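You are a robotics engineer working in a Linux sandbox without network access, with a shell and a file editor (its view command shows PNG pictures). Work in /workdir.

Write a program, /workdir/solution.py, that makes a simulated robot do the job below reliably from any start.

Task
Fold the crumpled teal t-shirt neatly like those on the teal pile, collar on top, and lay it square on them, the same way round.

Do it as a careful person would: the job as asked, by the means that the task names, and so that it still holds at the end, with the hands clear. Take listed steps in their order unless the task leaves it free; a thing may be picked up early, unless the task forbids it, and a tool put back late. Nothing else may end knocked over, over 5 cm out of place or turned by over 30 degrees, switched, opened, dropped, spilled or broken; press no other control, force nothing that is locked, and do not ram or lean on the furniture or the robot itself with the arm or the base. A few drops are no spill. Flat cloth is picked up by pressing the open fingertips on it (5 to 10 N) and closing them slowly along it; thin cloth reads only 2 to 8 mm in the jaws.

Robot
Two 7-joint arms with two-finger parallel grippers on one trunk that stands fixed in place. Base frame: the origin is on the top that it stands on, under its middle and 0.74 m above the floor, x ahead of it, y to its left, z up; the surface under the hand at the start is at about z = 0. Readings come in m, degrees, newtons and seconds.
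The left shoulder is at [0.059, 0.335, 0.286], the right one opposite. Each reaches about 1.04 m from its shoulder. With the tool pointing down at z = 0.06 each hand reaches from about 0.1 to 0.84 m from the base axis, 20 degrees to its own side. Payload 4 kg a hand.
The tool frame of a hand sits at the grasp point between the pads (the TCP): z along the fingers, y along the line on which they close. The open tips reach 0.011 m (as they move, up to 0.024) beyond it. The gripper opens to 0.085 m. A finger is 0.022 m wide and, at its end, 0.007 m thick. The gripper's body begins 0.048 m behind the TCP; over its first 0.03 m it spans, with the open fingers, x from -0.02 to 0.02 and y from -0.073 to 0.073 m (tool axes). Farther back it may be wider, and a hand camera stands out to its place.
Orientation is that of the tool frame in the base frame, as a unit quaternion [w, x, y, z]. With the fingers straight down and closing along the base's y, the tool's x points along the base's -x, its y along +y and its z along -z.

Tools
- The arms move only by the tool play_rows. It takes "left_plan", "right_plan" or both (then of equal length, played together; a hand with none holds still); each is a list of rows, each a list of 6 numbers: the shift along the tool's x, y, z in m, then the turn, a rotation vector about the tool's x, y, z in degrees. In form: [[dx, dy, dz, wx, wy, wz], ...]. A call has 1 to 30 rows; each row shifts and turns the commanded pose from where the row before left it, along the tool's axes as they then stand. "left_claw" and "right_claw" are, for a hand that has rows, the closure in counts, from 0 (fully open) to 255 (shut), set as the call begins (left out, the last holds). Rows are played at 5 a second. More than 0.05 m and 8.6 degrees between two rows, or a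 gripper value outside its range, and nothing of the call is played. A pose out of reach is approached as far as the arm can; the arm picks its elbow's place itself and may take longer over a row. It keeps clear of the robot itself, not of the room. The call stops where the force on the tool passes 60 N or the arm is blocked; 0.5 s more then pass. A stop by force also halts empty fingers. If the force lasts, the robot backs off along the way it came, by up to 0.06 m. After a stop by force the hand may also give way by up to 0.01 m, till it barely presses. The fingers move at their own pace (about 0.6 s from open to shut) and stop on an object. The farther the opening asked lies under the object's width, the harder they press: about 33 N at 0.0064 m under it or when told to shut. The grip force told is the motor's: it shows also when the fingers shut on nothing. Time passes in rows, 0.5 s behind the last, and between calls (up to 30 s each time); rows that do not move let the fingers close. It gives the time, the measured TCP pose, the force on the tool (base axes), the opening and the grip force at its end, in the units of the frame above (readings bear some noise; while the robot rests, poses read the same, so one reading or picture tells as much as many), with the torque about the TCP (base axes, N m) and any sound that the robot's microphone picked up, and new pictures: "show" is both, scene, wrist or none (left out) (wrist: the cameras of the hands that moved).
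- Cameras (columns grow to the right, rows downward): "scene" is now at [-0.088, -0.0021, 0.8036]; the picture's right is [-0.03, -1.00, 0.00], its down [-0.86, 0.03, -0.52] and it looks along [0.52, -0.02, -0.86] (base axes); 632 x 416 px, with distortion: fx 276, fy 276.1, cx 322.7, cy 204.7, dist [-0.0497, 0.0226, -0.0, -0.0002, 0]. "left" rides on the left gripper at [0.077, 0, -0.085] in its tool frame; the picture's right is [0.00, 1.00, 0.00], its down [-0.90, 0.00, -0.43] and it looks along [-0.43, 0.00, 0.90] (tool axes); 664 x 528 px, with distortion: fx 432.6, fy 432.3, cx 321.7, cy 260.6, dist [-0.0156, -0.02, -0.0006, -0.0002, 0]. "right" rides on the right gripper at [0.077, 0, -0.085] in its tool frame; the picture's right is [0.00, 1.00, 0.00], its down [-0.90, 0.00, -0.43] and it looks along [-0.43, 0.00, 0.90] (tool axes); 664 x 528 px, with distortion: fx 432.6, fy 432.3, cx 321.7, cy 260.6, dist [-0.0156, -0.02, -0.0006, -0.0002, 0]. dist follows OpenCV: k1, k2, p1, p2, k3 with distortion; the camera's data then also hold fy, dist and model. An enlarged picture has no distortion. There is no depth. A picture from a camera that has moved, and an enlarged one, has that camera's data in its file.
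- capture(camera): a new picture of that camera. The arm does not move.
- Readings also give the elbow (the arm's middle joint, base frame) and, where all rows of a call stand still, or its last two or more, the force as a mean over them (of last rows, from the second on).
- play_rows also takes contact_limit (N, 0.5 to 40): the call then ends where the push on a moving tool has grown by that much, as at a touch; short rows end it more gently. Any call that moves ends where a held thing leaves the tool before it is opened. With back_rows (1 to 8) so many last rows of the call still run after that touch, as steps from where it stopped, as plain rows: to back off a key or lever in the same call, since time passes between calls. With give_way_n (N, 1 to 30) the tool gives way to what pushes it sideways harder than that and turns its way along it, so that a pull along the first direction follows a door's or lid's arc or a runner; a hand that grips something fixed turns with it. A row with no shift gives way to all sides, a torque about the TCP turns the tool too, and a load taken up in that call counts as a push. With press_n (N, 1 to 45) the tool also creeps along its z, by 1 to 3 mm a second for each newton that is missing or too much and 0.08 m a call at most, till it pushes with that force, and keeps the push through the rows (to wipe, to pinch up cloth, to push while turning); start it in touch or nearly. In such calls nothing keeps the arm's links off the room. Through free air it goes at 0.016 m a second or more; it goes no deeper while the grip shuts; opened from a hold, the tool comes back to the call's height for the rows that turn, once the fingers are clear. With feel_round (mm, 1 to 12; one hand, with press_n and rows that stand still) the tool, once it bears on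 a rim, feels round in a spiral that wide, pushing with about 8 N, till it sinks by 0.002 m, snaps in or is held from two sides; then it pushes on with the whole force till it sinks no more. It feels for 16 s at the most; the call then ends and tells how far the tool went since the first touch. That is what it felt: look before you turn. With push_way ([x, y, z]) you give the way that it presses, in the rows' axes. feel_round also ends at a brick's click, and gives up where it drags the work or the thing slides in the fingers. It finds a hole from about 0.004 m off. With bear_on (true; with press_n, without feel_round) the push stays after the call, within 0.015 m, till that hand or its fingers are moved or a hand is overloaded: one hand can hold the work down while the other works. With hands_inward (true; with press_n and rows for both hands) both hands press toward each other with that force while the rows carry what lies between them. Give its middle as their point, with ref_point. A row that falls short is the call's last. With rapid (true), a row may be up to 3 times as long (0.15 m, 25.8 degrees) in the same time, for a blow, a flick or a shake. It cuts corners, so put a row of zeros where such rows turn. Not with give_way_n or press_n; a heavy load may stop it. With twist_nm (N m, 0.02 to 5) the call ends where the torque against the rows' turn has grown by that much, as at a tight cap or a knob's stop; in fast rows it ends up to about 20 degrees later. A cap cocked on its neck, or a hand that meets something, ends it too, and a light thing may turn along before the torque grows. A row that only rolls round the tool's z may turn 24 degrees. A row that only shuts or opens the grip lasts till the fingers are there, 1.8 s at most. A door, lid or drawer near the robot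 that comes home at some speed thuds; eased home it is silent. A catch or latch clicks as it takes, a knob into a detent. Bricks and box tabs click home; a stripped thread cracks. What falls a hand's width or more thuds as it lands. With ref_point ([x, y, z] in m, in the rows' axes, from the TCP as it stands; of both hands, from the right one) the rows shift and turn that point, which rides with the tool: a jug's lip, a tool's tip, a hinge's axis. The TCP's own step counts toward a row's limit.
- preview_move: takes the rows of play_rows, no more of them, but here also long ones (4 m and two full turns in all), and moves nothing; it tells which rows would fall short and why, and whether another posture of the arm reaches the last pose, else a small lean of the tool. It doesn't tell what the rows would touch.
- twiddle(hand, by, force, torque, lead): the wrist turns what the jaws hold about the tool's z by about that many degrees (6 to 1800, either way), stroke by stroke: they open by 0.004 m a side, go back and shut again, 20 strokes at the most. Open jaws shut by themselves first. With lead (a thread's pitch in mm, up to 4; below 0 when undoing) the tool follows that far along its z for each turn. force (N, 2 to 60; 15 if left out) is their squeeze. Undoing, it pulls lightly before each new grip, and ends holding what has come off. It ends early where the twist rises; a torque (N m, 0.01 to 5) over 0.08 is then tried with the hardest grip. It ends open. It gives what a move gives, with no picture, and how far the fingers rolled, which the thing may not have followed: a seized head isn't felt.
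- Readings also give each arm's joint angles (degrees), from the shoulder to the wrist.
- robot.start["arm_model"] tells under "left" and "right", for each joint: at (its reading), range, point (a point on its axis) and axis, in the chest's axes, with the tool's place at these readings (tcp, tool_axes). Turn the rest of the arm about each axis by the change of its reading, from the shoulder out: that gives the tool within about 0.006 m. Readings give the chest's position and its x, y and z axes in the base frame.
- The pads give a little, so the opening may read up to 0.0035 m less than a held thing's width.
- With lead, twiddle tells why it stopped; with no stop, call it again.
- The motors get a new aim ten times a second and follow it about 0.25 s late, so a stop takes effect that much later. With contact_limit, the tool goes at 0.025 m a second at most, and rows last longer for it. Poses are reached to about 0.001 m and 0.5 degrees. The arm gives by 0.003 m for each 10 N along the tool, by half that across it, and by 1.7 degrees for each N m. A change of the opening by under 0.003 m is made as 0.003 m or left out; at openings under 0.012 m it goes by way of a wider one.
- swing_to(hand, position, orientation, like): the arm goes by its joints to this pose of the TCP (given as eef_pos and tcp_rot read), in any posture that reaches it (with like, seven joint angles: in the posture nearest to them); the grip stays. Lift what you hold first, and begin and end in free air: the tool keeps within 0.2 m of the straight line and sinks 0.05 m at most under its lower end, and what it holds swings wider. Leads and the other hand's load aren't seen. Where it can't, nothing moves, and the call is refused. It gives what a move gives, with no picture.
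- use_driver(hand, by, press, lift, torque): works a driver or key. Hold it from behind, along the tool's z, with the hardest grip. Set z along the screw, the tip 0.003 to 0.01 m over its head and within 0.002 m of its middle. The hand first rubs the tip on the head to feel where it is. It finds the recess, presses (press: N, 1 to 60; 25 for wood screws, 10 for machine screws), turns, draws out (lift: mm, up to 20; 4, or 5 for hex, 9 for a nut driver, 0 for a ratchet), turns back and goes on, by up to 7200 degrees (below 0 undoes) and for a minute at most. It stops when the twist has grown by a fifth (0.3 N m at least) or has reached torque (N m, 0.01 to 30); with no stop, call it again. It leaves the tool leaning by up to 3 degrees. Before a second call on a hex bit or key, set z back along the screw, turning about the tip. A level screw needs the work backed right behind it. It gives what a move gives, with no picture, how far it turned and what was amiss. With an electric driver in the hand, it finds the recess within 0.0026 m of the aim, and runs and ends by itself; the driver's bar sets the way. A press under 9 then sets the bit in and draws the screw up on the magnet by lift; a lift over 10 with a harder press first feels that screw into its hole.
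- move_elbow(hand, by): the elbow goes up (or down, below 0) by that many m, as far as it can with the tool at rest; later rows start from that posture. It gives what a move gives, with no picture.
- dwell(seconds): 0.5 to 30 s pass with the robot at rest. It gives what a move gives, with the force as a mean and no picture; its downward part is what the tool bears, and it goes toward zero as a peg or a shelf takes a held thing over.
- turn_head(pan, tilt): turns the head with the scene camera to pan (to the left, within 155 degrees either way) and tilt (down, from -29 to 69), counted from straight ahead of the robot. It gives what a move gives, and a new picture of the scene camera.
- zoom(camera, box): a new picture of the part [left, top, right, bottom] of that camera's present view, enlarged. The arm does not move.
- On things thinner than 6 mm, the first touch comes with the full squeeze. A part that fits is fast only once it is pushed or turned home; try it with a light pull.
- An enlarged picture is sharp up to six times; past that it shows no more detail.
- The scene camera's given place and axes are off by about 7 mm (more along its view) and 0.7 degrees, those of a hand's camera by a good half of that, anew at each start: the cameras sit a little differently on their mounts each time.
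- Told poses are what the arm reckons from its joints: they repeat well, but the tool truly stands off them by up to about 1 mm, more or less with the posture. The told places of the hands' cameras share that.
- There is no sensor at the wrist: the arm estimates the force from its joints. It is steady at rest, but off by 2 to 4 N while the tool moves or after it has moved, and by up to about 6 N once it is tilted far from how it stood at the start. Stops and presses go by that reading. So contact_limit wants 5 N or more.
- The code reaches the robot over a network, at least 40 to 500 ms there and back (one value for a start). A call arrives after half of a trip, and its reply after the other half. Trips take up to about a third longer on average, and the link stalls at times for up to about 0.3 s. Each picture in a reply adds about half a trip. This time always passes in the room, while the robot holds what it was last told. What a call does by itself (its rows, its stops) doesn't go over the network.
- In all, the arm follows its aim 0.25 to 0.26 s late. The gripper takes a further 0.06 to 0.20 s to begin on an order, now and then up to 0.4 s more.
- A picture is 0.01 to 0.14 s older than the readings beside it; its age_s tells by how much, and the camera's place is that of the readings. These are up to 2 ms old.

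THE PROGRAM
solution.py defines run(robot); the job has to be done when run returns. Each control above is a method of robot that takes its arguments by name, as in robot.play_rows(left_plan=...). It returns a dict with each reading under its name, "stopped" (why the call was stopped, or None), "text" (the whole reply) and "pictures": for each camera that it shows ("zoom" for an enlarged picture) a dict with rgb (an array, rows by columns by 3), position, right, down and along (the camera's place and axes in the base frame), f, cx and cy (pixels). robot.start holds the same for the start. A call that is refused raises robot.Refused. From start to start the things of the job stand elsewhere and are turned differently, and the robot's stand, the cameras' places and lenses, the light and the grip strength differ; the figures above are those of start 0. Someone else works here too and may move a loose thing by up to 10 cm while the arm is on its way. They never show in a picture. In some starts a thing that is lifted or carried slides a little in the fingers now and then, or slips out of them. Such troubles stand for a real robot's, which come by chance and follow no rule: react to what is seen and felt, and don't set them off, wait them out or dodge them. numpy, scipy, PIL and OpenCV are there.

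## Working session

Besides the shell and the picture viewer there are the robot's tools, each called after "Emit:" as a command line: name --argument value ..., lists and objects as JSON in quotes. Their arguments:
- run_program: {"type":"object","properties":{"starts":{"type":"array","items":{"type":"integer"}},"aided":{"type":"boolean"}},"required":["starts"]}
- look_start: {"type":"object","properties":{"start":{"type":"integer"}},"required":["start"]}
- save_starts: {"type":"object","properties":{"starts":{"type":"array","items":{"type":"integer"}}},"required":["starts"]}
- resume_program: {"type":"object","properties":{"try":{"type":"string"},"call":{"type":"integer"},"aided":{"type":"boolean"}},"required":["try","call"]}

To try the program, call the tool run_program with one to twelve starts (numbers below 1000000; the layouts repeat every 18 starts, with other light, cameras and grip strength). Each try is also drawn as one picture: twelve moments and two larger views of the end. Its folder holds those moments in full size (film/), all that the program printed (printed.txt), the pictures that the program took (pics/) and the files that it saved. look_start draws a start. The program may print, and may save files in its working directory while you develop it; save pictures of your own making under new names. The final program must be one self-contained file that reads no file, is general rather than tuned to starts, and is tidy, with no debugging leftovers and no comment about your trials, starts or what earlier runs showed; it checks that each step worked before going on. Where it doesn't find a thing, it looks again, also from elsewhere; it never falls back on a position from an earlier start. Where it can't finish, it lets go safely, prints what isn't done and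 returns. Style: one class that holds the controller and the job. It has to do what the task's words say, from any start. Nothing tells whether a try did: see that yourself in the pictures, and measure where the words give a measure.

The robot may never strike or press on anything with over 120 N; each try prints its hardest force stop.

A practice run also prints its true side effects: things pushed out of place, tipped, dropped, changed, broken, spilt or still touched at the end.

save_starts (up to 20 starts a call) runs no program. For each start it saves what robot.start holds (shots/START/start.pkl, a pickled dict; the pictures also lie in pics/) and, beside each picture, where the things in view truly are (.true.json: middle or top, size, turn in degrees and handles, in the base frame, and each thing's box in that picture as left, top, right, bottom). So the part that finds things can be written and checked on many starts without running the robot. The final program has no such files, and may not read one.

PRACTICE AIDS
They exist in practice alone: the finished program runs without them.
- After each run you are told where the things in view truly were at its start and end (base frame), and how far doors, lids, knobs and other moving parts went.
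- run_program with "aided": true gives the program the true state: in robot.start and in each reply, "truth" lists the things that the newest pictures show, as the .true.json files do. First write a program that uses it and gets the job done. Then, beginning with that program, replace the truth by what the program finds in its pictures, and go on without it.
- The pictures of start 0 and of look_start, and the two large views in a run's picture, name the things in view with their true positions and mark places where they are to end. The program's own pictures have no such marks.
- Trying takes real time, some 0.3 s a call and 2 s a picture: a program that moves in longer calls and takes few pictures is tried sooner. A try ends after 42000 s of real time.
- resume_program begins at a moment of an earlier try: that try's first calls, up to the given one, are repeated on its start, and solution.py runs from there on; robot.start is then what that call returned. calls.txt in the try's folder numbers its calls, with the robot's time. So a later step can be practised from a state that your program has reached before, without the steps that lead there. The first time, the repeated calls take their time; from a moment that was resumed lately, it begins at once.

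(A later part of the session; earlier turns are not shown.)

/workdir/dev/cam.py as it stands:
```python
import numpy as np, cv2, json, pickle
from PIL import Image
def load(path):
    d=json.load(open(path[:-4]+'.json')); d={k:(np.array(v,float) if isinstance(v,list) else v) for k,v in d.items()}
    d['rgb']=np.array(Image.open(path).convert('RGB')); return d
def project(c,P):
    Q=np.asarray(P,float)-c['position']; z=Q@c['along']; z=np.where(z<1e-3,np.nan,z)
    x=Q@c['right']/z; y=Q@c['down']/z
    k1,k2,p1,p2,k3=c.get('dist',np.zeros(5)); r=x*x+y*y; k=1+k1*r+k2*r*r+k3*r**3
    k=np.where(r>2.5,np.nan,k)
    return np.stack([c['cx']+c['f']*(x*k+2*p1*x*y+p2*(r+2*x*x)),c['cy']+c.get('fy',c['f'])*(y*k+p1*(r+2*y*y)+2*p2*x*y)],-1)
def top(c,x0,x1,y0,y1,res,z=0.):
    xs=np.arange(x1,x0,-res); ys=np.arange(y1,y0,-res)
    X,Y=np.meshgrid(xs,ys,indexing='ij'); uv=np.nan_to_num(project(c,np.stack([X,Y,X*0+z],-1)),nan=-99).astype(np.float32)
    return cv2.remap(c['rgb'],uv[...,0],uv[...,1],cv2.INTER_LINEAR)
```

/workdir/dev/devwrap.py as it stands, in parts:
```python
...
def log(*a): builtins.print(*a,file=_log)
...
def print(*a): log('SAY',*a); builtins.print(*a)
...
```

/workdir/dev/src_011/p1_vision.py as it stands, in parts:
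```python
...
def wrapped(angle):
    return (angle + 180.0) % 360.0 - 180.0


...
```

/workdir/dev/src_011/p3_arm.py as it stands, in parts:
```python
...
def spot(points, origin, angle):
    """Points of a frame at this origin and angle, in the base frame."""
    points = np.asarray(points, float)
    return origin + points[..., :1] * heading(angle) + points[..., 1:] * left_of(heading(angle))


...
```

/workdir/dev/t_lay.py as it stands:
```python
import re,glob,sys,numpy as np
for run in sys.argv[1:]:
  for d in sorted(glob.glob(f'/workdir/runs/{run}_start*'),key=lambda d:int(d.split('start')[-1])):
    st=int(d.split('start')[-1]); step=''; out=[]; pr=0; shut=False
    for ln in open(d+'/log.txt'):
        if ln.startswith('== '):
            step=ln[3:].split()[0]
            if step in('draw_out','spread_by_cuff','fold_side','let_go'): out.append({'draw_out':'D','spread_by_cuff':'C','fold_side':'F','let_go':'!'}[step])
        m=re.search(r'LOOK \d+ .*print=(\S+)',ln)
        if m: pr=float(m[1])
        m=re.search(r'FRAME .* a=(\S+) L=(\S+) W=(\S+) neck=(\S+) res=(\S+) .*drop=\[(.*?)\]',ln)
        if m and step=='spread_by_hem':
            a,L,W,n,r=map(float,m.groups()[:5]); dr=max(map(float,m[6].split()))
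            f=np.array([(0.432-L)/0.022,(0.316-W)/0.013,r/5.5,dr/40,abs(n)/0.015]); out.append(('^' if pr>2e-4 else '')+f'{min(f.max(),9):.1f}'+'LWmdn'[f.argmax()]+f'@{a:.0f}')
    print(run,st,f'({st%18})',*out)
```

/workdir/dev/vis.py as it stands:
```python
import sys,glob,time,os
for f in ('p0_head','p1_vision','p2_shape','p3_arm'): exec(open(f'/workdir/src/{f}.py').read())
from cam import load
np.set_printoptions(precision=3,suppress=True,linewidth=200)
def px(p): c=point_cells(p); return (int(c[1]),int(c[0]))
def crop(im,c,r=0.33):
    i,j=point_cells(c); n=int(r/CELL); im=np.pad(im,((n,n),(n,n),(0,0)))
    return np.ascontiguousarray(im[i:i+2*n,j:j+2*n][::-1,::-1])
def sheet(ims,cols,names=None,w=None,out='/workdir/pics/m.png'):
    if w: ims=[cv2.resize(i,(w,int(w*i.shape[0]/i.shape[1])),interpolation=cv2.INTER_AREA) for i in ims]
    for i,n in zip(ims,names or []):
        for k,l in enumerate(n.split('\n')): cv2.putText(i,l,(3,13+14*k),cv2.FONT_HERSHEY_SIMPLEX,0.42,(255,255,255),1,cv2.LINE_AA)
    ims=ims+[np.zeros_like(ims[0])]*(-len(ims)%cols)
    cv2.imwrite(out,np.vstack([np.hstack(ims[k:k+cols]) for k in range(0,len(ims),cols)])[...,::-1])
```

```bash
cd /workdir/dev; cat t_sq.py; python3 t_sq.py 011; python3 t_lay.py 010 011 | cut -c1-260; python3 t_fl.py 009 010 011 | cut -c1-220
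```

```text
import sys,re,glob,pickle
from vis import *
exec(open('/workdir/src/p4_class.py').read())
run=sys.argv[1]; ims=[]; names=[]
for d in sorted(glob.glob(f'/workdir/runs/{run}_start*')):
    st=d.split('start')[-1]
    M=pickle.load(open(d+'/mounts.pkl','rb')); n={'left':0,'right':0}; step=''; pile=None
    F={h:sorted(glob.glob(d+f'/pics/*_{h}.png'),key=lambda f:int(f.split('/')[-1].split('_')[0])) for h in n}
    for h in n: F[h]=[f for f in F[h] if not f.split('/')[-1].startswith('000')]
    for ln in open(d+'/log.txt'):
        if ln.startswith('== '): step=ln[3:].strip()
        if ln.startswith('   pile {'): pile=eval(ln[8:ln.index('}')+1])
        m=re.match(r"\d+ capture {'camera': '(left|right)'",ln)
        if m:
            n[m[1]]+=1
            if step in('check_pile',):
                p=remounted(load(F[m[1]][n[m[1]]-1]),M[m[1]]); z=pile['top']+0.014; im=top_view(p,z)
                P=min(cloth_patches(im),key=lambda q:distance(cell_points(np.argwhere(q).mean(0)),pile['centre'])); S=shape_of(P,im)
                pl=SimpleNamespace(**{k:np.array(v) for k,v in pile.items()})
                ok=ShirtFolder.lies_square(SimpleNamespace(pile=pl),S)
                edge,size=spot(S.edge-pl.origin,0,-pl.angle),np.array([pl.length,pl.width]); fr=SimpleNamespace(edge=edge,length=edge[:,0].max())
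                print(st,ok,'beyond',(abs(edge-[pl.length/2,0])-size/2).max().round(3),'size',(np.ptp(edge,axis=0)-size).round(3),'stick',[round(flank(fr,q)[1].max()-np.median(flank(fr,q)[1]),3) for q in(1,-1)],'mark',spot(S.marks.mean(0)-pl.mark,0,-pl.angle).round(3),'printed',round(S.printed/pl.printed,2))
                ims.append(cv2.resize(crop(im,np.array(pile['centre']),.16),(400,400),interpolation=cv2.INTER_CUBIC)); names.append(f'{st} {ok}')
sheet(ims,4,names)
490 True beyond 0.022 size [0.022 0.01 ] stick [np.float64(0.007), np.float64(0.001)] mark [ 0.003 -0.004] printed 1.24
490 False beyond 0.026 size [0.027 0.009] stick [np.float64(0.006), np.float64(0.001)] mark [ 0.003 -0.003] printed 1.24
493 False beyond 0.037 size [0.026 0.061] stick [np.float64(0.016), np.float64(0.011)] mark [ 0.032 -0.001] printed 1.01
493 False beyond 0.037 size [0.026 0.059] stick [np.float64(0.015), np.float64(0.009)] mark [ 0.033 -0.003] printed 1.0
522 False beyond 0.029 size [0.009 0.043] stick [np.float64(0.015), np.float64(0.015)] mark [0.012 0.02 ] printed 0.95
522 False beyond 0.029 size [0.013 0.043] stick [np.float64(0.016), np.float64(0.015)] mark [0.013 0.019] printed 0.94
524 False beyond 0.039 size [0.019 0.065] stick [np.float64(0.02), np.float64(0.013)] mark [ 0.012 -0.016] printed 0.73
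524 False beyond 0.038 size [0.02  0.065] stick [np.float64(0.02), np.float64(0.014)] mark [ 0.012 -0.018] printed 0.66
545 False beyond 0.02 size [0.018 0.032] stick [np.float64(0.011), np.float64(0.01)] mark [0.008 0.007] printed 1.24
549 True beyond 0.012 size [0.007 0.017] stick [np.float64(0.008), np.float64(0.004)] mark [ 0.008 -0.002] printed 1.24
564 False beyond 0.02 size [0.003 0.034] stick [np.float64(0.01), np.float64(0.005)] mark [ 0.002 -0.011] printed 1.31
564 False beyond 0.019 size [0.005 0.034] stick [np.float64(0.011), np.float64(0.005)] mark [ 0.003 -0.009] printed 1.26
568 True beyond 0.01 size [0.008 0.018] stick [np.float64(0.009), np.float64(0.009)] mark [0.011 0.006] printed 1.3
579 False beyond 0.035 size [0.009 0.041] stick [np.float64(0.014), np.float64(0.002)] mark [0.016 0.003] printed 1.07
010 432 (0) D C 0.7m@-62 F F
010 435 (3) D 1.2m@-105 1.4m@-108 0.9m@-102 F F
010 439 (7) D ! C 0.7n@58 F F
010 442 (10) D C 0.7m@-18 0.5n@58 F F
010 451 (1) D C 0.7m@57 F F
010 456 (6) D C 0.7n@-63 F F
010 458 (8) D C 0.4m@-33 F F
010 462 (12) D 0.5n@60 F F
010 470 (2) D C ! 6.9d@-120 4.9n@-123 4.9n@-117 2.8m@-102 4.9n@-116 D C
010 473 (5) D 1.6m@-119 1.5n@-117 ! D 1.2W@-44 F F
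010 482 (14) D C ^0.5n@92 1.1n@-107 F F
010 484 (16) D C 0.8m@58 F F
011 490 (4) D C 0.5d@-74 F F
011 493 (7) D C ^0.6m@93 0.9m@-104 F F
011 517 (13) D ^1.2n@-58 1.6n@86 ! ^1.8W@-137 1.9n@-62 F F D
011 522 (0) D 0.6m@-59 F ! F F
011 524 (2) D C 0.7m@-61 F F
011 537 (15) D 2.0m@104 ! ! D ! ! D 2.0m@-17 2.2m@-8 2.4m@-8 3.1m@-9
011 545 (5) D 1.6m@-105 0.8m@-30 F F !
011 549 (9) D C 0.9m@57 F F !
011 564 (6) D C 0.4d@60 F F
011 568 (10) D C 1.2n@-31 0.5n@-91 F F
011 575 (17) D C 2.2m@-169 1.3m@-88 0.7m@-90 F F ! !
011 579 (3) D 1.8m@120 1.0m@-102 0.9m@-105 F F !
009 378 strip [171 177 185] neck -0.002 packet [187 191 198] 0.214 final [177 189 204] l [ 97  99 106] r [81 90 98] ends -3.0 10.0 [[5.1, 4.3], [8.6, 6.2]]
009 380 strip [177 182 190] neck 0.002 packet [194 194 191] 0.215 final [180 202 198] l [85 95 85] r [ 95 106 113] ends -2.0 18.0 [[4.9, 4.2], [8.0, 6.8]]
009 404 strip [165 183 189] neck -0.008 packet [191 187 187] 0.222 final [183 199 205] l [ 94 104 107] r [89 96 98] ends -1.0 11.0 [[4.4, 4.4], [7.6, 7.6]]
009 417 strip [179 180 184] neck -0.004 packet [184 186 193] 0.214 final [177 195 209] l [ 91 103 110] r [86 92 99] ends -2.0 7.0 [[4.0, 4.8], [7.5, 6.8]]
009 419 strip [176 186 190] neck 0.006 packet [199 191 184] 0.218 final [182 211 221] l [ 87  97 102] r [ 95 114 118] ends 6.0 16.0 [[4.3, 5.2], [3.2, 5.2]]
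009 420 strip [188 198 200] neck 0.018 packet [209 208 208] 0.218 final [190 200 204] l [93 94 96] r [ 97 106 108] ends -1.0 16.0 [[4.1, 4.3], [5.6, 6.4]]
010 432 strip [159 176 181] neck 0.0 packet [179 178 176] 0.214 final [174 189 204] l [ 82  91 100] r [ 92  98 104] ends 6.0 11.0 [[3.2, 4.4], [7.2, 4.4]]
010 435 strip [159 176 182] neck -0.008 packet [176 178 176] 0.214 final [177 186 193] l [ 90  97 102] r [87 89 90] ends -4.0 10.0 [[3.2, 3.2], [6.6, 5.9]]
010 439 strip [152 172 178] neck 0.008 packet [177 179 179] 0.214 final [177 190 200] l [89 93 97] r [ 88  96 103] ends 2.0 8.0 [[3.9, 3.7], [6.9, 5.5]]
010 442 strip [167 174 171] neck 0.002 packet [184 180 171] 0.216 final [177 182 195] l [89 88 96] r [89 94 99] ends -0.0 5.0 [[4.6, 3.8], [5.9, 6.6]]
010 451 strip [169 176 175] neck 0.0 packet [182 182 175] 0.214 final [177 188 189] l [87 93 91] r [90 95 98] ends -2.0 9.0 [[3.2, 2.9], [5.8, 6.1]]
010 456 strip [158 171 169] neck -0.008 packet [177 174 164] 0.213 final [168 180 178] l [87 86 88] r [82 94 90] ends -2.0 3.0 [[4.0, 3.2], [6.0, 7.2]]
010 458 strip [166 174 172] neck -0.002 packet [180 176 176] 0.213 final [177 201 223] l [ 90  99 109] r [ 87 102 114] ends 5.0 9.0 [[3.2, 3.6], [8.4, 6.4]]
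010 462 strip [172 181 177] neck 0.002 packet [187 182 178] 0.212 final [181 188 197] l [88 87 91] r [ 93 101 105] ends -2.0 4.0 [[3.2, 3.6], [8.0, 6.5]]
010 482 strip [155 171 174] neck -0.016 packet [174 174 175] 0.223 final [171 186 201] l [ 92 103 118] r [79 83 83] ends -4.0 7.0 [[2.8, 2.3], [6.4, 5.5]]
010 484 strip [175 179 179] neck 0.006 packet [192 190 178] 0.216 final [188 201 204] l [ 95 100 100] r [ 93 101 104] ends -0.0 14.0 [[3.8, 3.2], [5.8, 6.1]]
011 490 strip [163 168 166] neck 0.0 packet [173 168 167] 0.213 final [173 183 182] l [84 94 96] r [88 89 86] ends -22.0 -1.0 [[3.2, 4.0], [6.7, 8.0]]
011 493 strip [154 173 178] neck -0.012 packet [180 178 179] 0.226 final [174 213 238] l [ 87 110 124] r [ 86 103 113] ends -4.0 21.0 [[6.4, 2.0], [7.6, 2.8]]
011 522 strip [165 171 174] neck -0.006 packet [176 171 174] 0.211 final [178 194 221] l [ 91 104 117] r [ 87  89 104] ends 1.0 9.0 [[3.6, 4.0], [6.8, 4.0]]
011 524 strip [148 169 179] neck 0.014 packet [183 178 178] 0.211 final [174 211 246] l [ 84 109 130] r [ 90 102 116] ends 2.0 19.0 [[2.9, 3.2], [5.6, 2.0]]
011 545 strip [156 175 179] neck 0.004 packet [180 179 174] 0.213 final [175 191 211] l [ 86  99 110] r [ 89  93 101] ends -8.0 8.0 [[2.7, 3.2], [8.0, 6.0]]
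011 549 strip [165 181 182] neck 0.002 packet [185 181 175] 0.211 final [175 186 195] l [ 87  94 101] r [88 92 94] ends -1.0 5.0 [[3.5, 4.1], [8.1, 6.7]]
011 564 strip [161 181 177] neck 0.01 packet [187 186 178] 0.218 final [180 201 215] l [ 85  95 104] r [ 95 106 111] ends -5.0 -3.0 [[3.4, 2.7], [5.7, 5.3]]
011 568 strip [162 170 168] neck 0.0 packet [173 167 170] 0.214 final [165 181 198] l [82 90 97] r [ 83  91 101] ends -1.0 6.0 [[2.8, 3.6], [4.8, 5.6]]
011 579 strip [153 173 172] neck -0.004 packet [182 175 173] 0.213 final [182 203 220] l [ 90 110 126] r [91 93 95] ends 5.0 12.0 [[2.9, 3.2], [6.4, 3.8]]
```

View /workdir/pics/m.png

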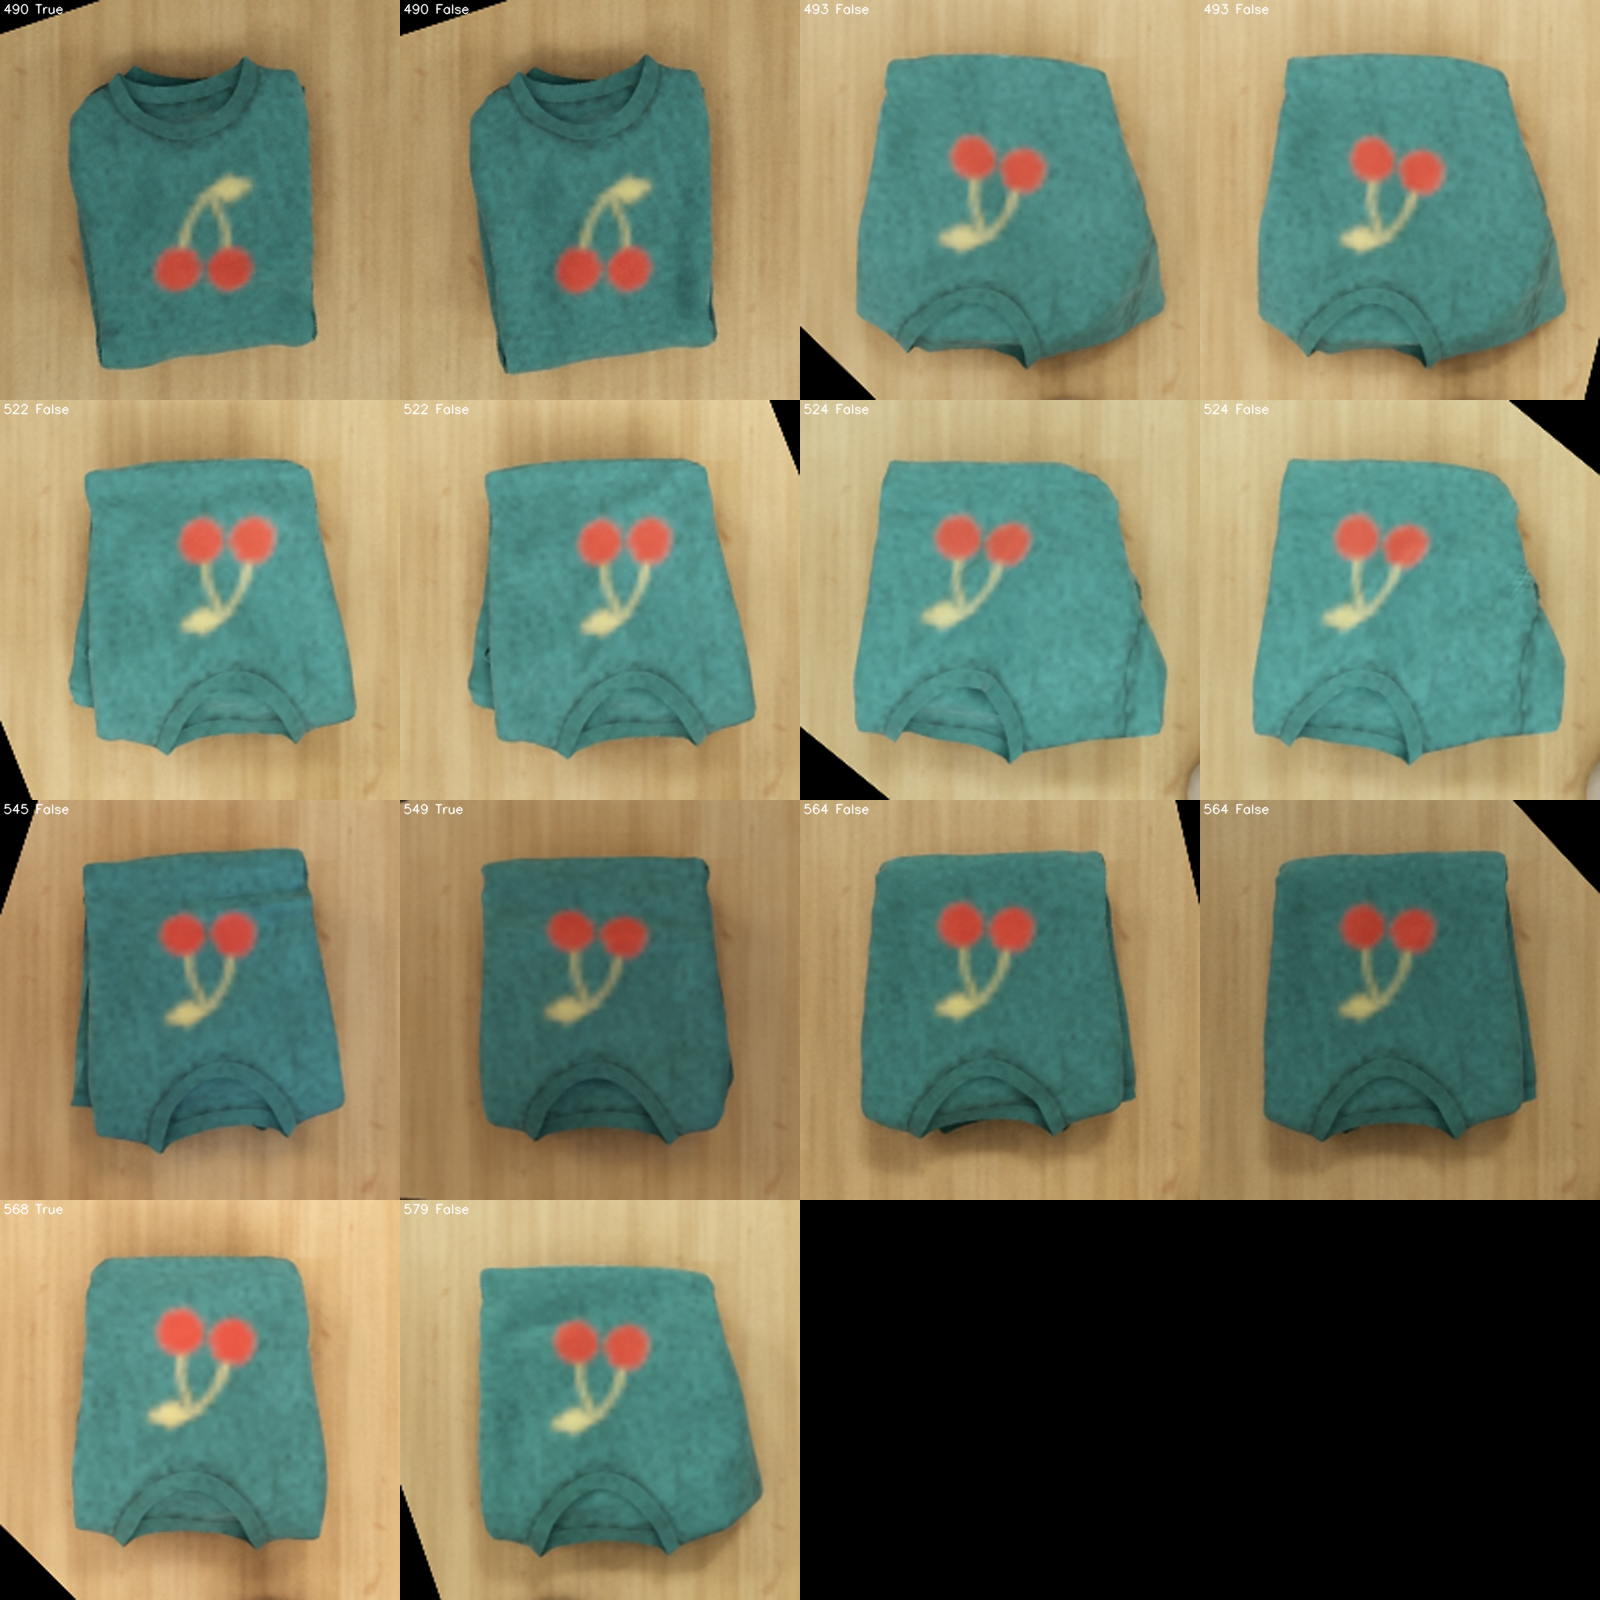

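```bash
cd /workdir/dev; cat > t_side.py <<'E'
import sys,re,glob
from vis import *
at=np.array([.03,.1,.2,.3,.37])
def arr(s): return np.array([float(v) for v in s.split()])
R={1:[],-1:[]}
for run in sys.argv[1:]:
  for d in sorted(glob.glob(f'/workdir/runs/{run}_start*')):
    F=None; pend=None
    for ln in open(d+'/log.txt'):
        m=re.match(r'\s+FRAME o=\[(.*?)\] a=(\S+) L=(\S+) W=(\S+) neck=(\S+) .*left=\[(.*?)\] right=\[(.*?)\]',ln)
        if m:
            G=SimpleNamespace(o=arr(m[1]),a=float(m[2]),L=float(m[3]),p={1:arr(m[6])/1000,-1:arr(m[7])/1000},neck=float(m[5]))
            if pend and G.L>.3:
                s,line,F0=pend
                P=spot(spot(np.c_[at,s*G.p[s]],G.o,G.a)-F0.o,0,-F0.a)
                e=(s*P[:,1]-line)*1000; R[s].append(e); print(run,d.split('start')[-1],s,round(line,3),e.round())
            pend=None; F=G
        m=re.match(r'== fold_side (\S+) (\S+)',ln)
        if m: pend=(int(float(m[1])),float(m[2]),F)
        if ln.startswith('SAY'): pend=None
for s in R: print(s,np.median(R[s],0).round(1),np.std(R[s],0).round(1))
E
python3 t_side.py 010 011
```

```text
010 432 1 0.094 [ 7. 12. 19. 17. 13.]
010 432 -1 0.04 [3. 6. 5. 4. 7.]
010 435 1 0.094 [12. 19. 18. 17. 15.]
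010 435 -1 0.041 [7. 7. 7. 5. 8.]
010 439 1 0.096 [-11.   2.   7.   5.   5.]
010 439 -1 0.046 [-12.  -2.   3.   8.  10.]
010 442 1 0.095 [ 8. 11.  8.  5.  4.]
010 442 -1 0.051 [ 3.  6.  6.  2. -1.]
010 451 1 0.096 [6. 6. 6. 5. 4.]
010 451 -1 0.046 [3. 4. 5. 1. 0.]
010 456 1 0.096 [ 9. 11. 20. 20. 17.]
010 456 -1 0.038 [-5. -1. -1. -0.  1.]
010 458 1 0.093 [ 6. 10. 12. 10.  9.]
010 458 -1 0.048 [-5. -2. -0. -1. -1.]
010 462 1 0.095 [2. 3. 3. 1. 2.]
010 462 -1 0.051 [ 9. 11.  8.  5.  4.]
010 473 1 0.072 [13. 15. 16. 13. 11.]
010 473 -1 0.057 [13. 18. 16. 11.  8.]
010 482 1 0.102 [17. 20. 20. 19. 19.]
010 482 -1 0.034 [ 4.  6.  2.  0. -0.]
010 484 1 0.095 [ 4. 10.  6.  3.  0.]
010 484 -1 0.047 [10.  9.  6. -2. -2.]
011 490 1 0.088 [-10.  -2.   2.   5.   3.]
011 490 -1 0.045 [-2.  2.  2.  1.  4.]
011 493 1 0.087 [-15.  -3.   8.  13.  15.]
011 493 -1 0.041 [-19.  -4.   6.  12.  11.]
011 517 1 0.113 [-9. 14. 25. 23. 19.]
011 517 -1 0.032 [-17. -10.  -1.   3.   4.]
011 522 1 0.088 [12. 16. 17. 12.  9.]
011 522 -1 0.037 [3. 5. 4. 3. 4.]
011 524 1 0.083 [7. 9. 6. 1. 2.]
011 524 -1 0.051 [-22. -10.  -2.   1.   7.]
011 545 1 0.093 [-26. -12.  -2.   2.   5.]
011 545 -1 0.04 [-20. -12.  -5.  -0.   2.]
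011 549 1 0.088 [ 5. 10. 11.  4.  4.]
011 549 -1 0.047 [1. 5. 8. 5. 5.]
011 564 1 0.086 [-12.  -4.   3.   3.  -0.]
011 564 -1 0.047 [1. 6. 9. 6. 7.]
011 568 1 0.093 [9. 9. 6. 6. 7.]
011 568 -1 0.043 [-6.  0.  0. -5. -5.]
011 575 1 0.082 [-3.  1.  4.  9. 10.]
011 575 -1 0.048 [-32. -18.  -6.  -2.   1.]
011 579 1 0.095 [-11.   4.   8.   8.   6.]
011 579 -1 0.04 [-23. -12.  -2.   5.   9.]
1 [5.5 9.2 7.8 6.6 6.5] [11.   7.8  7.   6.6  5.9]
-1 [-0.3  2.9  3.7  2.6  4.1] [12.2  8.6  5.   4.   4.3]
```

```bash
cd /workdir/dev; cat looks.py; python3 looks.py 011 545,549,579,524 380 fold_side 0.3
```

```text
"""looks.py run start[,start..] [size] [from] : top views of every LOOK, a row per start"""
import sys,re,glob,pickle,cv2,numpy as np
from vis import *
from cam import load
run=sys.argv[1]; size=int(sys.argv[3]) if len(sys.argv)>3 else 170; first=sys.argv[4] if len(sys.argv)>4 else None; half=float(sys.argv[5]) if len(sys.argv)>5 else .33
rows=[]
for st in sys.argv[2].split(','):
    d=f'/workdir/runs/{run}_start{st}'; M=pickle.load(open(d+'/mounts.pkl','rb')); row=[]; step='start'; on=first in(None,'-')
    L=open(d+'/log.txt').read().split('\n')[:600]
    Z=sorted(glob.glob(d+'/pics/*_zoom.png'),key=lambda f:int(f.split('/')[-1].split('_')[0])); nz=0
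    for i,ln in enumerate(L):
        nz+=bool(re.match(r'\d+ zoom',ln))
        if ln.startswith('== '): step=ln[3:].replace('spread_by_','').replace('take_','')
        if ln.startswith('TROUBLE'): step+='!'
        m=re.match(r'\s+LOOK (\d+)',ln)
        if m:
            if first and (first in step or (first=='hem' and 'let_go' in step)): on=True
            if not on: continue
            f=Z[nz-1]; p=remounted(load(f),M['scene']); im=top_view(p,0.004)
            P=cloth_patches(im); c=re.search(r"at=(\[.*?\])",ln)
            c=np.array(eval(c[1])) if c else np.array([.33,0])
            P=min(P,key=lambda q:distance(cell_points(np.argwhere(q).mean(0)),c)); c=np.argwhere(P); c=(c.min(0)+c.max(0))//2; h=int(half/CELL)
            im=np.pad(im,((h,h),(h,h),(0,0)))[c[0]:c[0]+2*h,c[1]:c[1]+2*h][::-1,::-1]
            im=cv2.resize(im,(size,size),interpolation=cv2.INTER_AREA if size<2*h else cv2.INTER_CUBIC); cv2.putText(im,f'{st}:{m[1]} {step}',(2,11),0,.38,(255,255,255),1); row.append(im)
    rows.append(row)
n=min(max(map(len,rows)),1700//size); out=[]
for r in rows:
    for k in range(0,len(r),n): q=r[k:k+n]; out.append(np.hstack(q+[np.zeros((size,size,3),np.uint8)]*(n-len(q))))
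cv2.imwrite('/workdir/pics/m.png',np.vstack(out)[...,::-1])
```

View /workdir/pics/m.png

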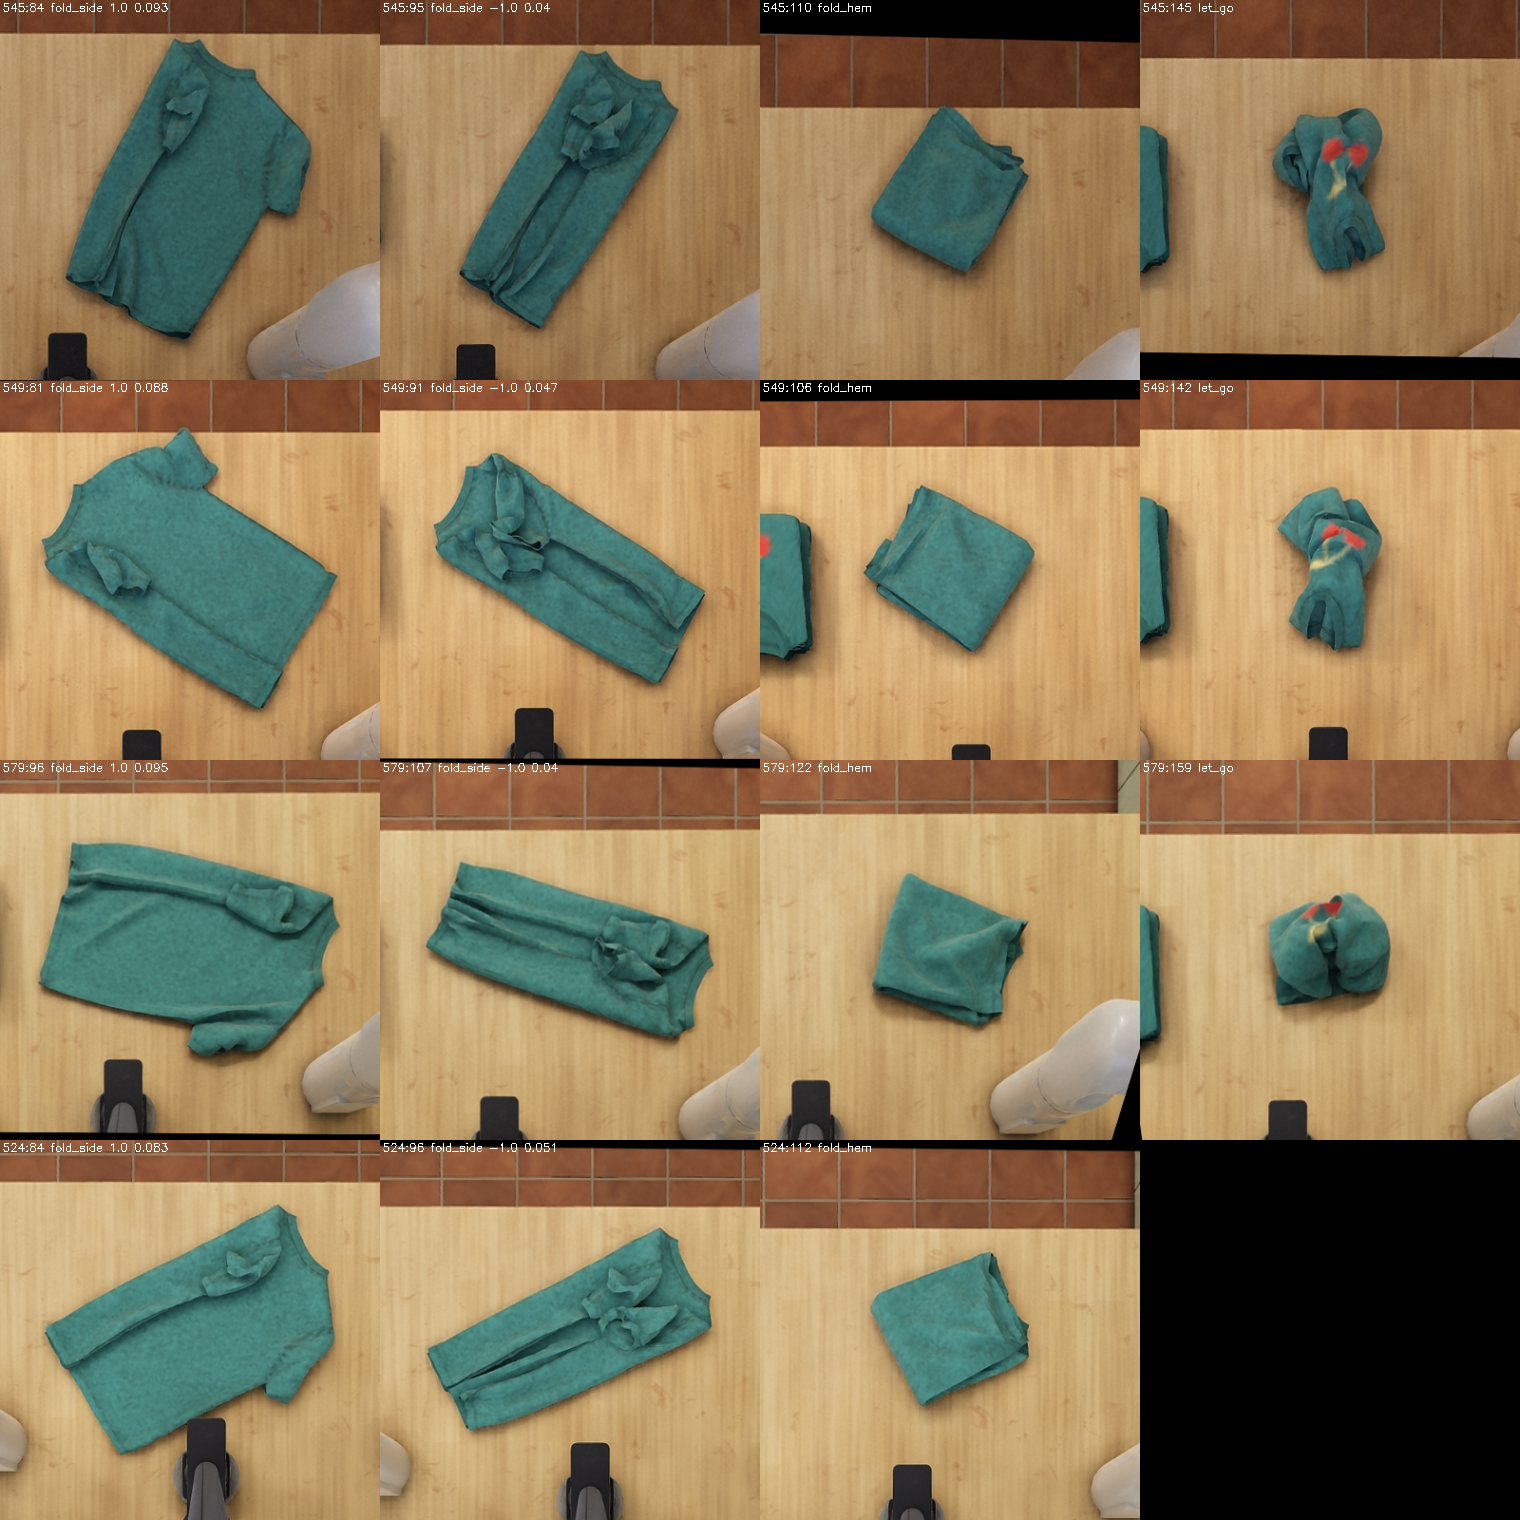

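```bash
cd /workdir/dev; cat > t_side2.py <<'E'
import sys,re,glob
from vis import *
at=np.array([.03,.1,.2,.3,.37])
def arr(s): return np.array([float(v) for v in s.split()])
rows=[]
for run in sys.argv[1:]:
  for d in sorted(glob.glob(f'/workdir/runs/{run}_start*')):
    F=None; pend=None; mv=[]
    for ln in open(d+'/log.txt'):
        m=re.match(r'\s+FRAME o=\[(.*?)\] a=(\S+) L=(\S+) W=(\S+) neck=(\S+) .*left=\[(.*?)\] right=\[(.*?)\]',ln)
        if m:
            G=SimpleNamespace(o=arr(m[1]),a=float(m[2]),L=float(m[3]),p={1:arr(m[6])/1000,-1:arr(m[7])/1000},neck=float(m[5]))
            if pend and G.L>.3:
                s,line,F0=pend
                P=spot(spot(np.c_[at,s*G.p[s]],G.o,G.a)-F0.o,0,-F0.a)
                e=(s*P[:,1]-line)*1000
                k=[i for i,q in enumerate(mv) if len(q)==2 and all(v['o']<.012 for v in q.values())]
                a,b=mv[k[0]],mv[k[-1]]; r=mv[k[-1]+1]
                h=min(a,key=lambda h:spot(a[h]['p'][:2]-F0.o,0,-F0.a)[0])
                loc=lambda v:spot(v['p'][:2]-F0.o,0,-F0.a)*[1,s]
                az=wrapped(b[h]['a'][0]-F0.a); ln_=spot(b[h]['a'][1:],0,-F0.a)*[1,s]
                rows.append((e[0]-e[2],f"{run} {d.split('start')[-1]} {s:2d} e={e[0]:4.0f} {e[2]:4.0f} {h} o={a[h]['o']*1000:.1f},{b[h]['o']*1000:.1f},{r[h]['o']*1000:.0f} from {(1000*loc(a[h])).round()} to {(1000*loc(b[h])).round()} z={b[h]['p'][2]*1000:.0f} az={az:.0f} lean={ln_.round()} F{a[h]['F']} {b[h]['F']}"))
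            pend=None; F=G
        m=re.match(r'== fold_side (\S+) (\S+)',ln)
        if m: pend=(int(float(m[1])),float(m[2]),F); mv=[]
        if ln.startswith('SAY'): pend=None
        q={h:dict(p=arr(p),a=arr(a),F=arr(f),o=float(o)) for h,p,a,f,o in re.findall(r'([lr]): \[(.*?)\] \[(.*?)\] F\[(.*?)\] o=(\S+)',ln)}
        if q: mv.append(q)
for r in sorted(rows): print(r[1])
E
python3 t_side2.py 010 011
```

```text
011 517  1 e=  -9   25 l o=2.4,2.4,22 from [ 13. 136.] to [ 14. 108.] z=8 az=3 lean=[-4. -3.] F[-4. -2. 17.] [ 0. -1.  0.]
011 575 -1 e= -32   -6 l o=2.3,2.3,22 from [ 18. 106.] to [16.  9.] z=9 az=0 lean=[ 0. -0.] F[ 2.  1. 17.] [-0.  0.  1.]
011 493 -1 e= -19    6 l o=2.5,2.5,22 from [ 17. 112.] to [16. -8.] z=9 az=-180 lean=[ 0. -0.] F[ 3. -0. 13.] [-1.  1.  2.]
011 545  1 e= -26   -2 l o=3.2,2.7,22 from [ 22. 144.] to [18. 60.] z=9 az=0 lean=[0. 0.] F[-1. -1. 14.] [-1.  2.  3.]
011 493  1 e= -15    8 l o=2.5,2.5,22 from [ 13. 151.] to [13. 47.] z=9 az=180 lean=[0. 0.] F[-2.  2. 12.] [ 1. -1.  3.]
011 579 -1 e= -23   -2 l o=2.6,2.6,22 from [ 16. 113.] to [ 14. -14.] z=7 az=-179 lean=[0. 1.] F[ 1.  1. 14.] [-0.  0.  0.]
011 524 -1 e= -22   -2 l o=2.9,2.3,22 from [ 18. 106.] to [17. 13.] z=10 az=-180 lean=[-16.  -3.] F[ 6.  2. 22.] [-0.  1.  4.]
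011 579  1 e= -11    8 l o=2.9,2.9,22 from [ 15. 153.] to [14. 56.] z=9 az=180 lean=[0. 0.] F[-6.  1. 14.] [-2.  0.  4.]
010 439  1 e= -11    7 r o=3.7,3.7,22 from [ 15. 140.] to [15. 77.] z=12 az=-3 lean=[-13. -11.] F[ 1. -1. 17.] [-2. -1.  3.]
011 517 -1 e= -17   -1 l o=2.8,2.4,22 from [ 63. 119.] to [ 61. -36.] z=9 az=3 lean=[-9.  0.] F[ 3.  1. 18.] [-0. -2.  1.]
011 545 -1 e= -20   -5 l o=2.7,2.7,22 from [ 17. 106.] to [ 16. -11.] z=8 az=0 lean=[ 0. -0.] F[ 1.  2. 13.] [-1. -0.  4.]
010 439 -1 e= -12    3 r o=2.3,2.3,22 from [ 19. 110.] to [19.  7.] z=10 az=1 lean=[-12.  -3.] F[-4.  2. 16.] [-0.  2.  1.]
011 564  1 e= -12    3 r o=4.2,4.2,22 from [ 18. 139.] to [18. 49.] z=11 az=6 lean=[-13.  11.] F[ 4. -0. 19.] [ 1. -0.  4.]
011 490  1 e= -10    2 l o=2.1,2.1,22 from [ 16. 153.] to [15. 42.] z=8 az=0 lean=[0. 0.] F[-3. -1. 16.] [ 1. -1.  1.]
010 432  1 e=   7   19 l o=2.5,2.1,22 from [ 15. 142.] to [15. 71.] z=10 az=0 lean=[-4. -4.] F[-3.  1. 16.] [ 1.  3. -1.]
010 456  1 e=   9   20 l o=2.3,2.0,22 from [ 15. 146.] to [16. 66.] z=10 az=0 lean=[-9. -2.] F[-5.  0. 18.] [0. 2. 1.]
011 564 -1 e=   1    9 r o=1.9,1.9,22 from [ 14. 109.] to [14.  6.] z=10 az=-3 lean=[-12.  -3.] F[-4.  2. 16.] [ 1. -0. -0.]
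011 575  1 e=  -3    4 l o=3.2,2.9,22 from [ 14. 153.] to [13. 32.] z=8 az=-180 lean=[0. 0.] F[-2. -0. 13.] [ 1. -0.  1.]
011 549 -1 e=   1    8 r o=2.7,2.7,22 from [ 15. 113.] to [15.  1.] z=11 az=0 lean=[-12.  -0.] F[-4.  1. 16.] [ 1. -1.  1.]
011 549  1 e=   5   11 r o=4.1,3.2,22 from [ 12. 148.] to [13. 48.] z=11 az=0 lean=[-12.   6.] F[ 3. -1. 16.] [-1.  0. -0.]
010 458  1 e=   6   12 l o=2.4,2.4,22 from [ 17. 148.] to [15. 55.] z=8 az=-0 lean=[0. 0.] F[-1. -0. 13.] [0. 0. 2.]
011 568 -1 e=  -6    0 l o=2.4,2.4,22 from [ 15. 116.] to [14. -9.] z=7 az=0 lean=[ 0. -0.] F[ 4. -3. 19.] [-2. -2.  3.]
010 435  1 e=  12   18 l o=2.4,2.4,22 from [ 17. 142.] to [16. 77.] z=8 az=180 lean=[0. 0.] F[-3.  0. 12.] [ 2. -0.  2.]
010 456 -1 e=  -5   -1 l o=3.2,2.9,22 from [ 43. 112.] to [ 42. -18.] z=9 az=0 lean=[-12.  -1.] F[ 3.  1. 18.] [-0. -0. -0.]
011 522  1 e=  12   17 l o=2.4,2.4,22 from [ 19. 147.] to [19. 54.] z=9 az=0 lean=[-4. -2.] F[-4. -0. 20.] [1. 1. 1.]
010 458 -1 e=  -5   -0 l o=2.8,2.8,22 from [ 24. 118.] to [21. -4.] z=8 az=-0 lean=[ 0. -0.] F[ 1.  2. 11.] [0. 0. 1.]
011 490 -1 e=  -2    2 l o=2.3,2.3,22 from [ 17. 111.] to [16. -1.] z=10 az=0 lean=[-9.  1.] F[ 0.  0. 12.] [-1. -0.  1.]
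010 442 -1 e=   3    6 r o=2.8,2.8,22 from [ 14. 113.] to [14. 15.] z=12 az=-0 lean=[-12.  -8.] F[-3.  2. 14.] [-1. -1.  0.]
010 482  1 e=  17   20 l o=3.2,3.2,30 from [ 16. 148.] to [16. 78.] z=13 az=-0 lean=[ 0. 30.] F[-3.  1. 10.] [1. 1. 0.]
010 473 -1 e=  13   16 l o=2.3,2.3,29 from [ 40. 107.] to [36. 26.] z=15 az=0 lean=[ 0. 30.] F[ 0.  2. 12.] [-3.  1.  1.]
010 473  1 e=  13   16 l o=2.3,2.3,29 from [ 19. 143.] to [18. 23.] z=16 az=0 lean=[ 0. 30.] F[-4. -1. 13.] [-3.  2.  0.]
010 432 -1 e=   3    5 l o=3.2,3.2,22 from [ 22. 108.] to [22. -2.] z=11 az=-1 lean=[-12.   3.] F[ 1.  6. 14.] [-0.  2.  2.]
010 451 -1 e=   3    5 r o=2.5,2.5,22 from [ 29. 112.] to [28. -5.] z=11 az=1 lean=[-9. -0.] F[-3.  2. 14.] [0. 0. 2.]
010 462  1 e=   2    3 r o=2.5,2.5,22 from [ 14. 147.] to [15. 61.] z=11 az=0 lean=[-16.   0.] F[ 3. -0. 20.] [-1.  1.  1.]
011 522 -1 e=   3    4 l o=2.4,2.4,22 from [ 20. 115.] to [ 18. -23.] z=10 az=-0 lean=[-10.   3.] F[ 4.  3. 21.] [2. 0. 2.]
010 484  1 e=   4    6 r o=3.2,2.9,29 from [ 15. 146.] to [16. 63.] z=14 az=-0 lean=[ 0. 39.] F[ 2. -1. 18.] [2. 2. 2.]
010 442  1 e=   8    8 r o=3.2,3.2,22 from [ 17. 141.] to [17. 75.] z=12 az=0 lean=[-16.  -3.] F[ 2. -2. 14.] [ 0.  1. -0.]
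010 451  1 e=   6    6 r o=2.2,2.2,22 from [ 17. 148.] to [16. 62.] z=11 az=3 lean=[-12.   4.] F[ 2. -2. 15.] [-1.  2.  2.]
010 435 -1 e=   7    7 l o=3.2,3.2,22 from [ 17. 113.] to [16. -8.] z=8 az=-180 lean=[ 0. -0.] F[ 3. -0. 14.] [-2.  0.  2.]
011 524  1 e=   7    6 l o=2.9,2.3,22 from [ 15. 144.] to [16. 38.] z=11 az=0 lean=[-12.  -9.] F[-2. -1. 17.] [2. 1. 2.]
010 462 -1 e=   9    8 r o=2.5,2.5,22 from [ 14. 115.] to [14.  6.] z=11 az=-1 lean=[-12.  -3.] F[-3.  3. 18.] [-0. -1.  3.]
010 482 -1 e=   4    2 l o=2.8,2.8,30 from [ 17. 125.] to [ 15. -37.] z=14 az=-0 lean=[ 0. 30.] F[ 2. -0. 16.] [-0.  2. -0.]
011 568  1 e=   9    6 l o=2.0,2.0,22 from [ 18. 150.] to [17. 53.] z=9 az=-180 lean=[0. 0.] F[-3.  0. 11.] [ 2. -2.  2.]
010 484 -1 e=  10    6 r o=2.6,2.6,29 from [ 27. 113.] to [27. -2.] z=16 az=0 lean=[-12.  33.] F[-2.  2. 15.] [0. 0. 1.]
```

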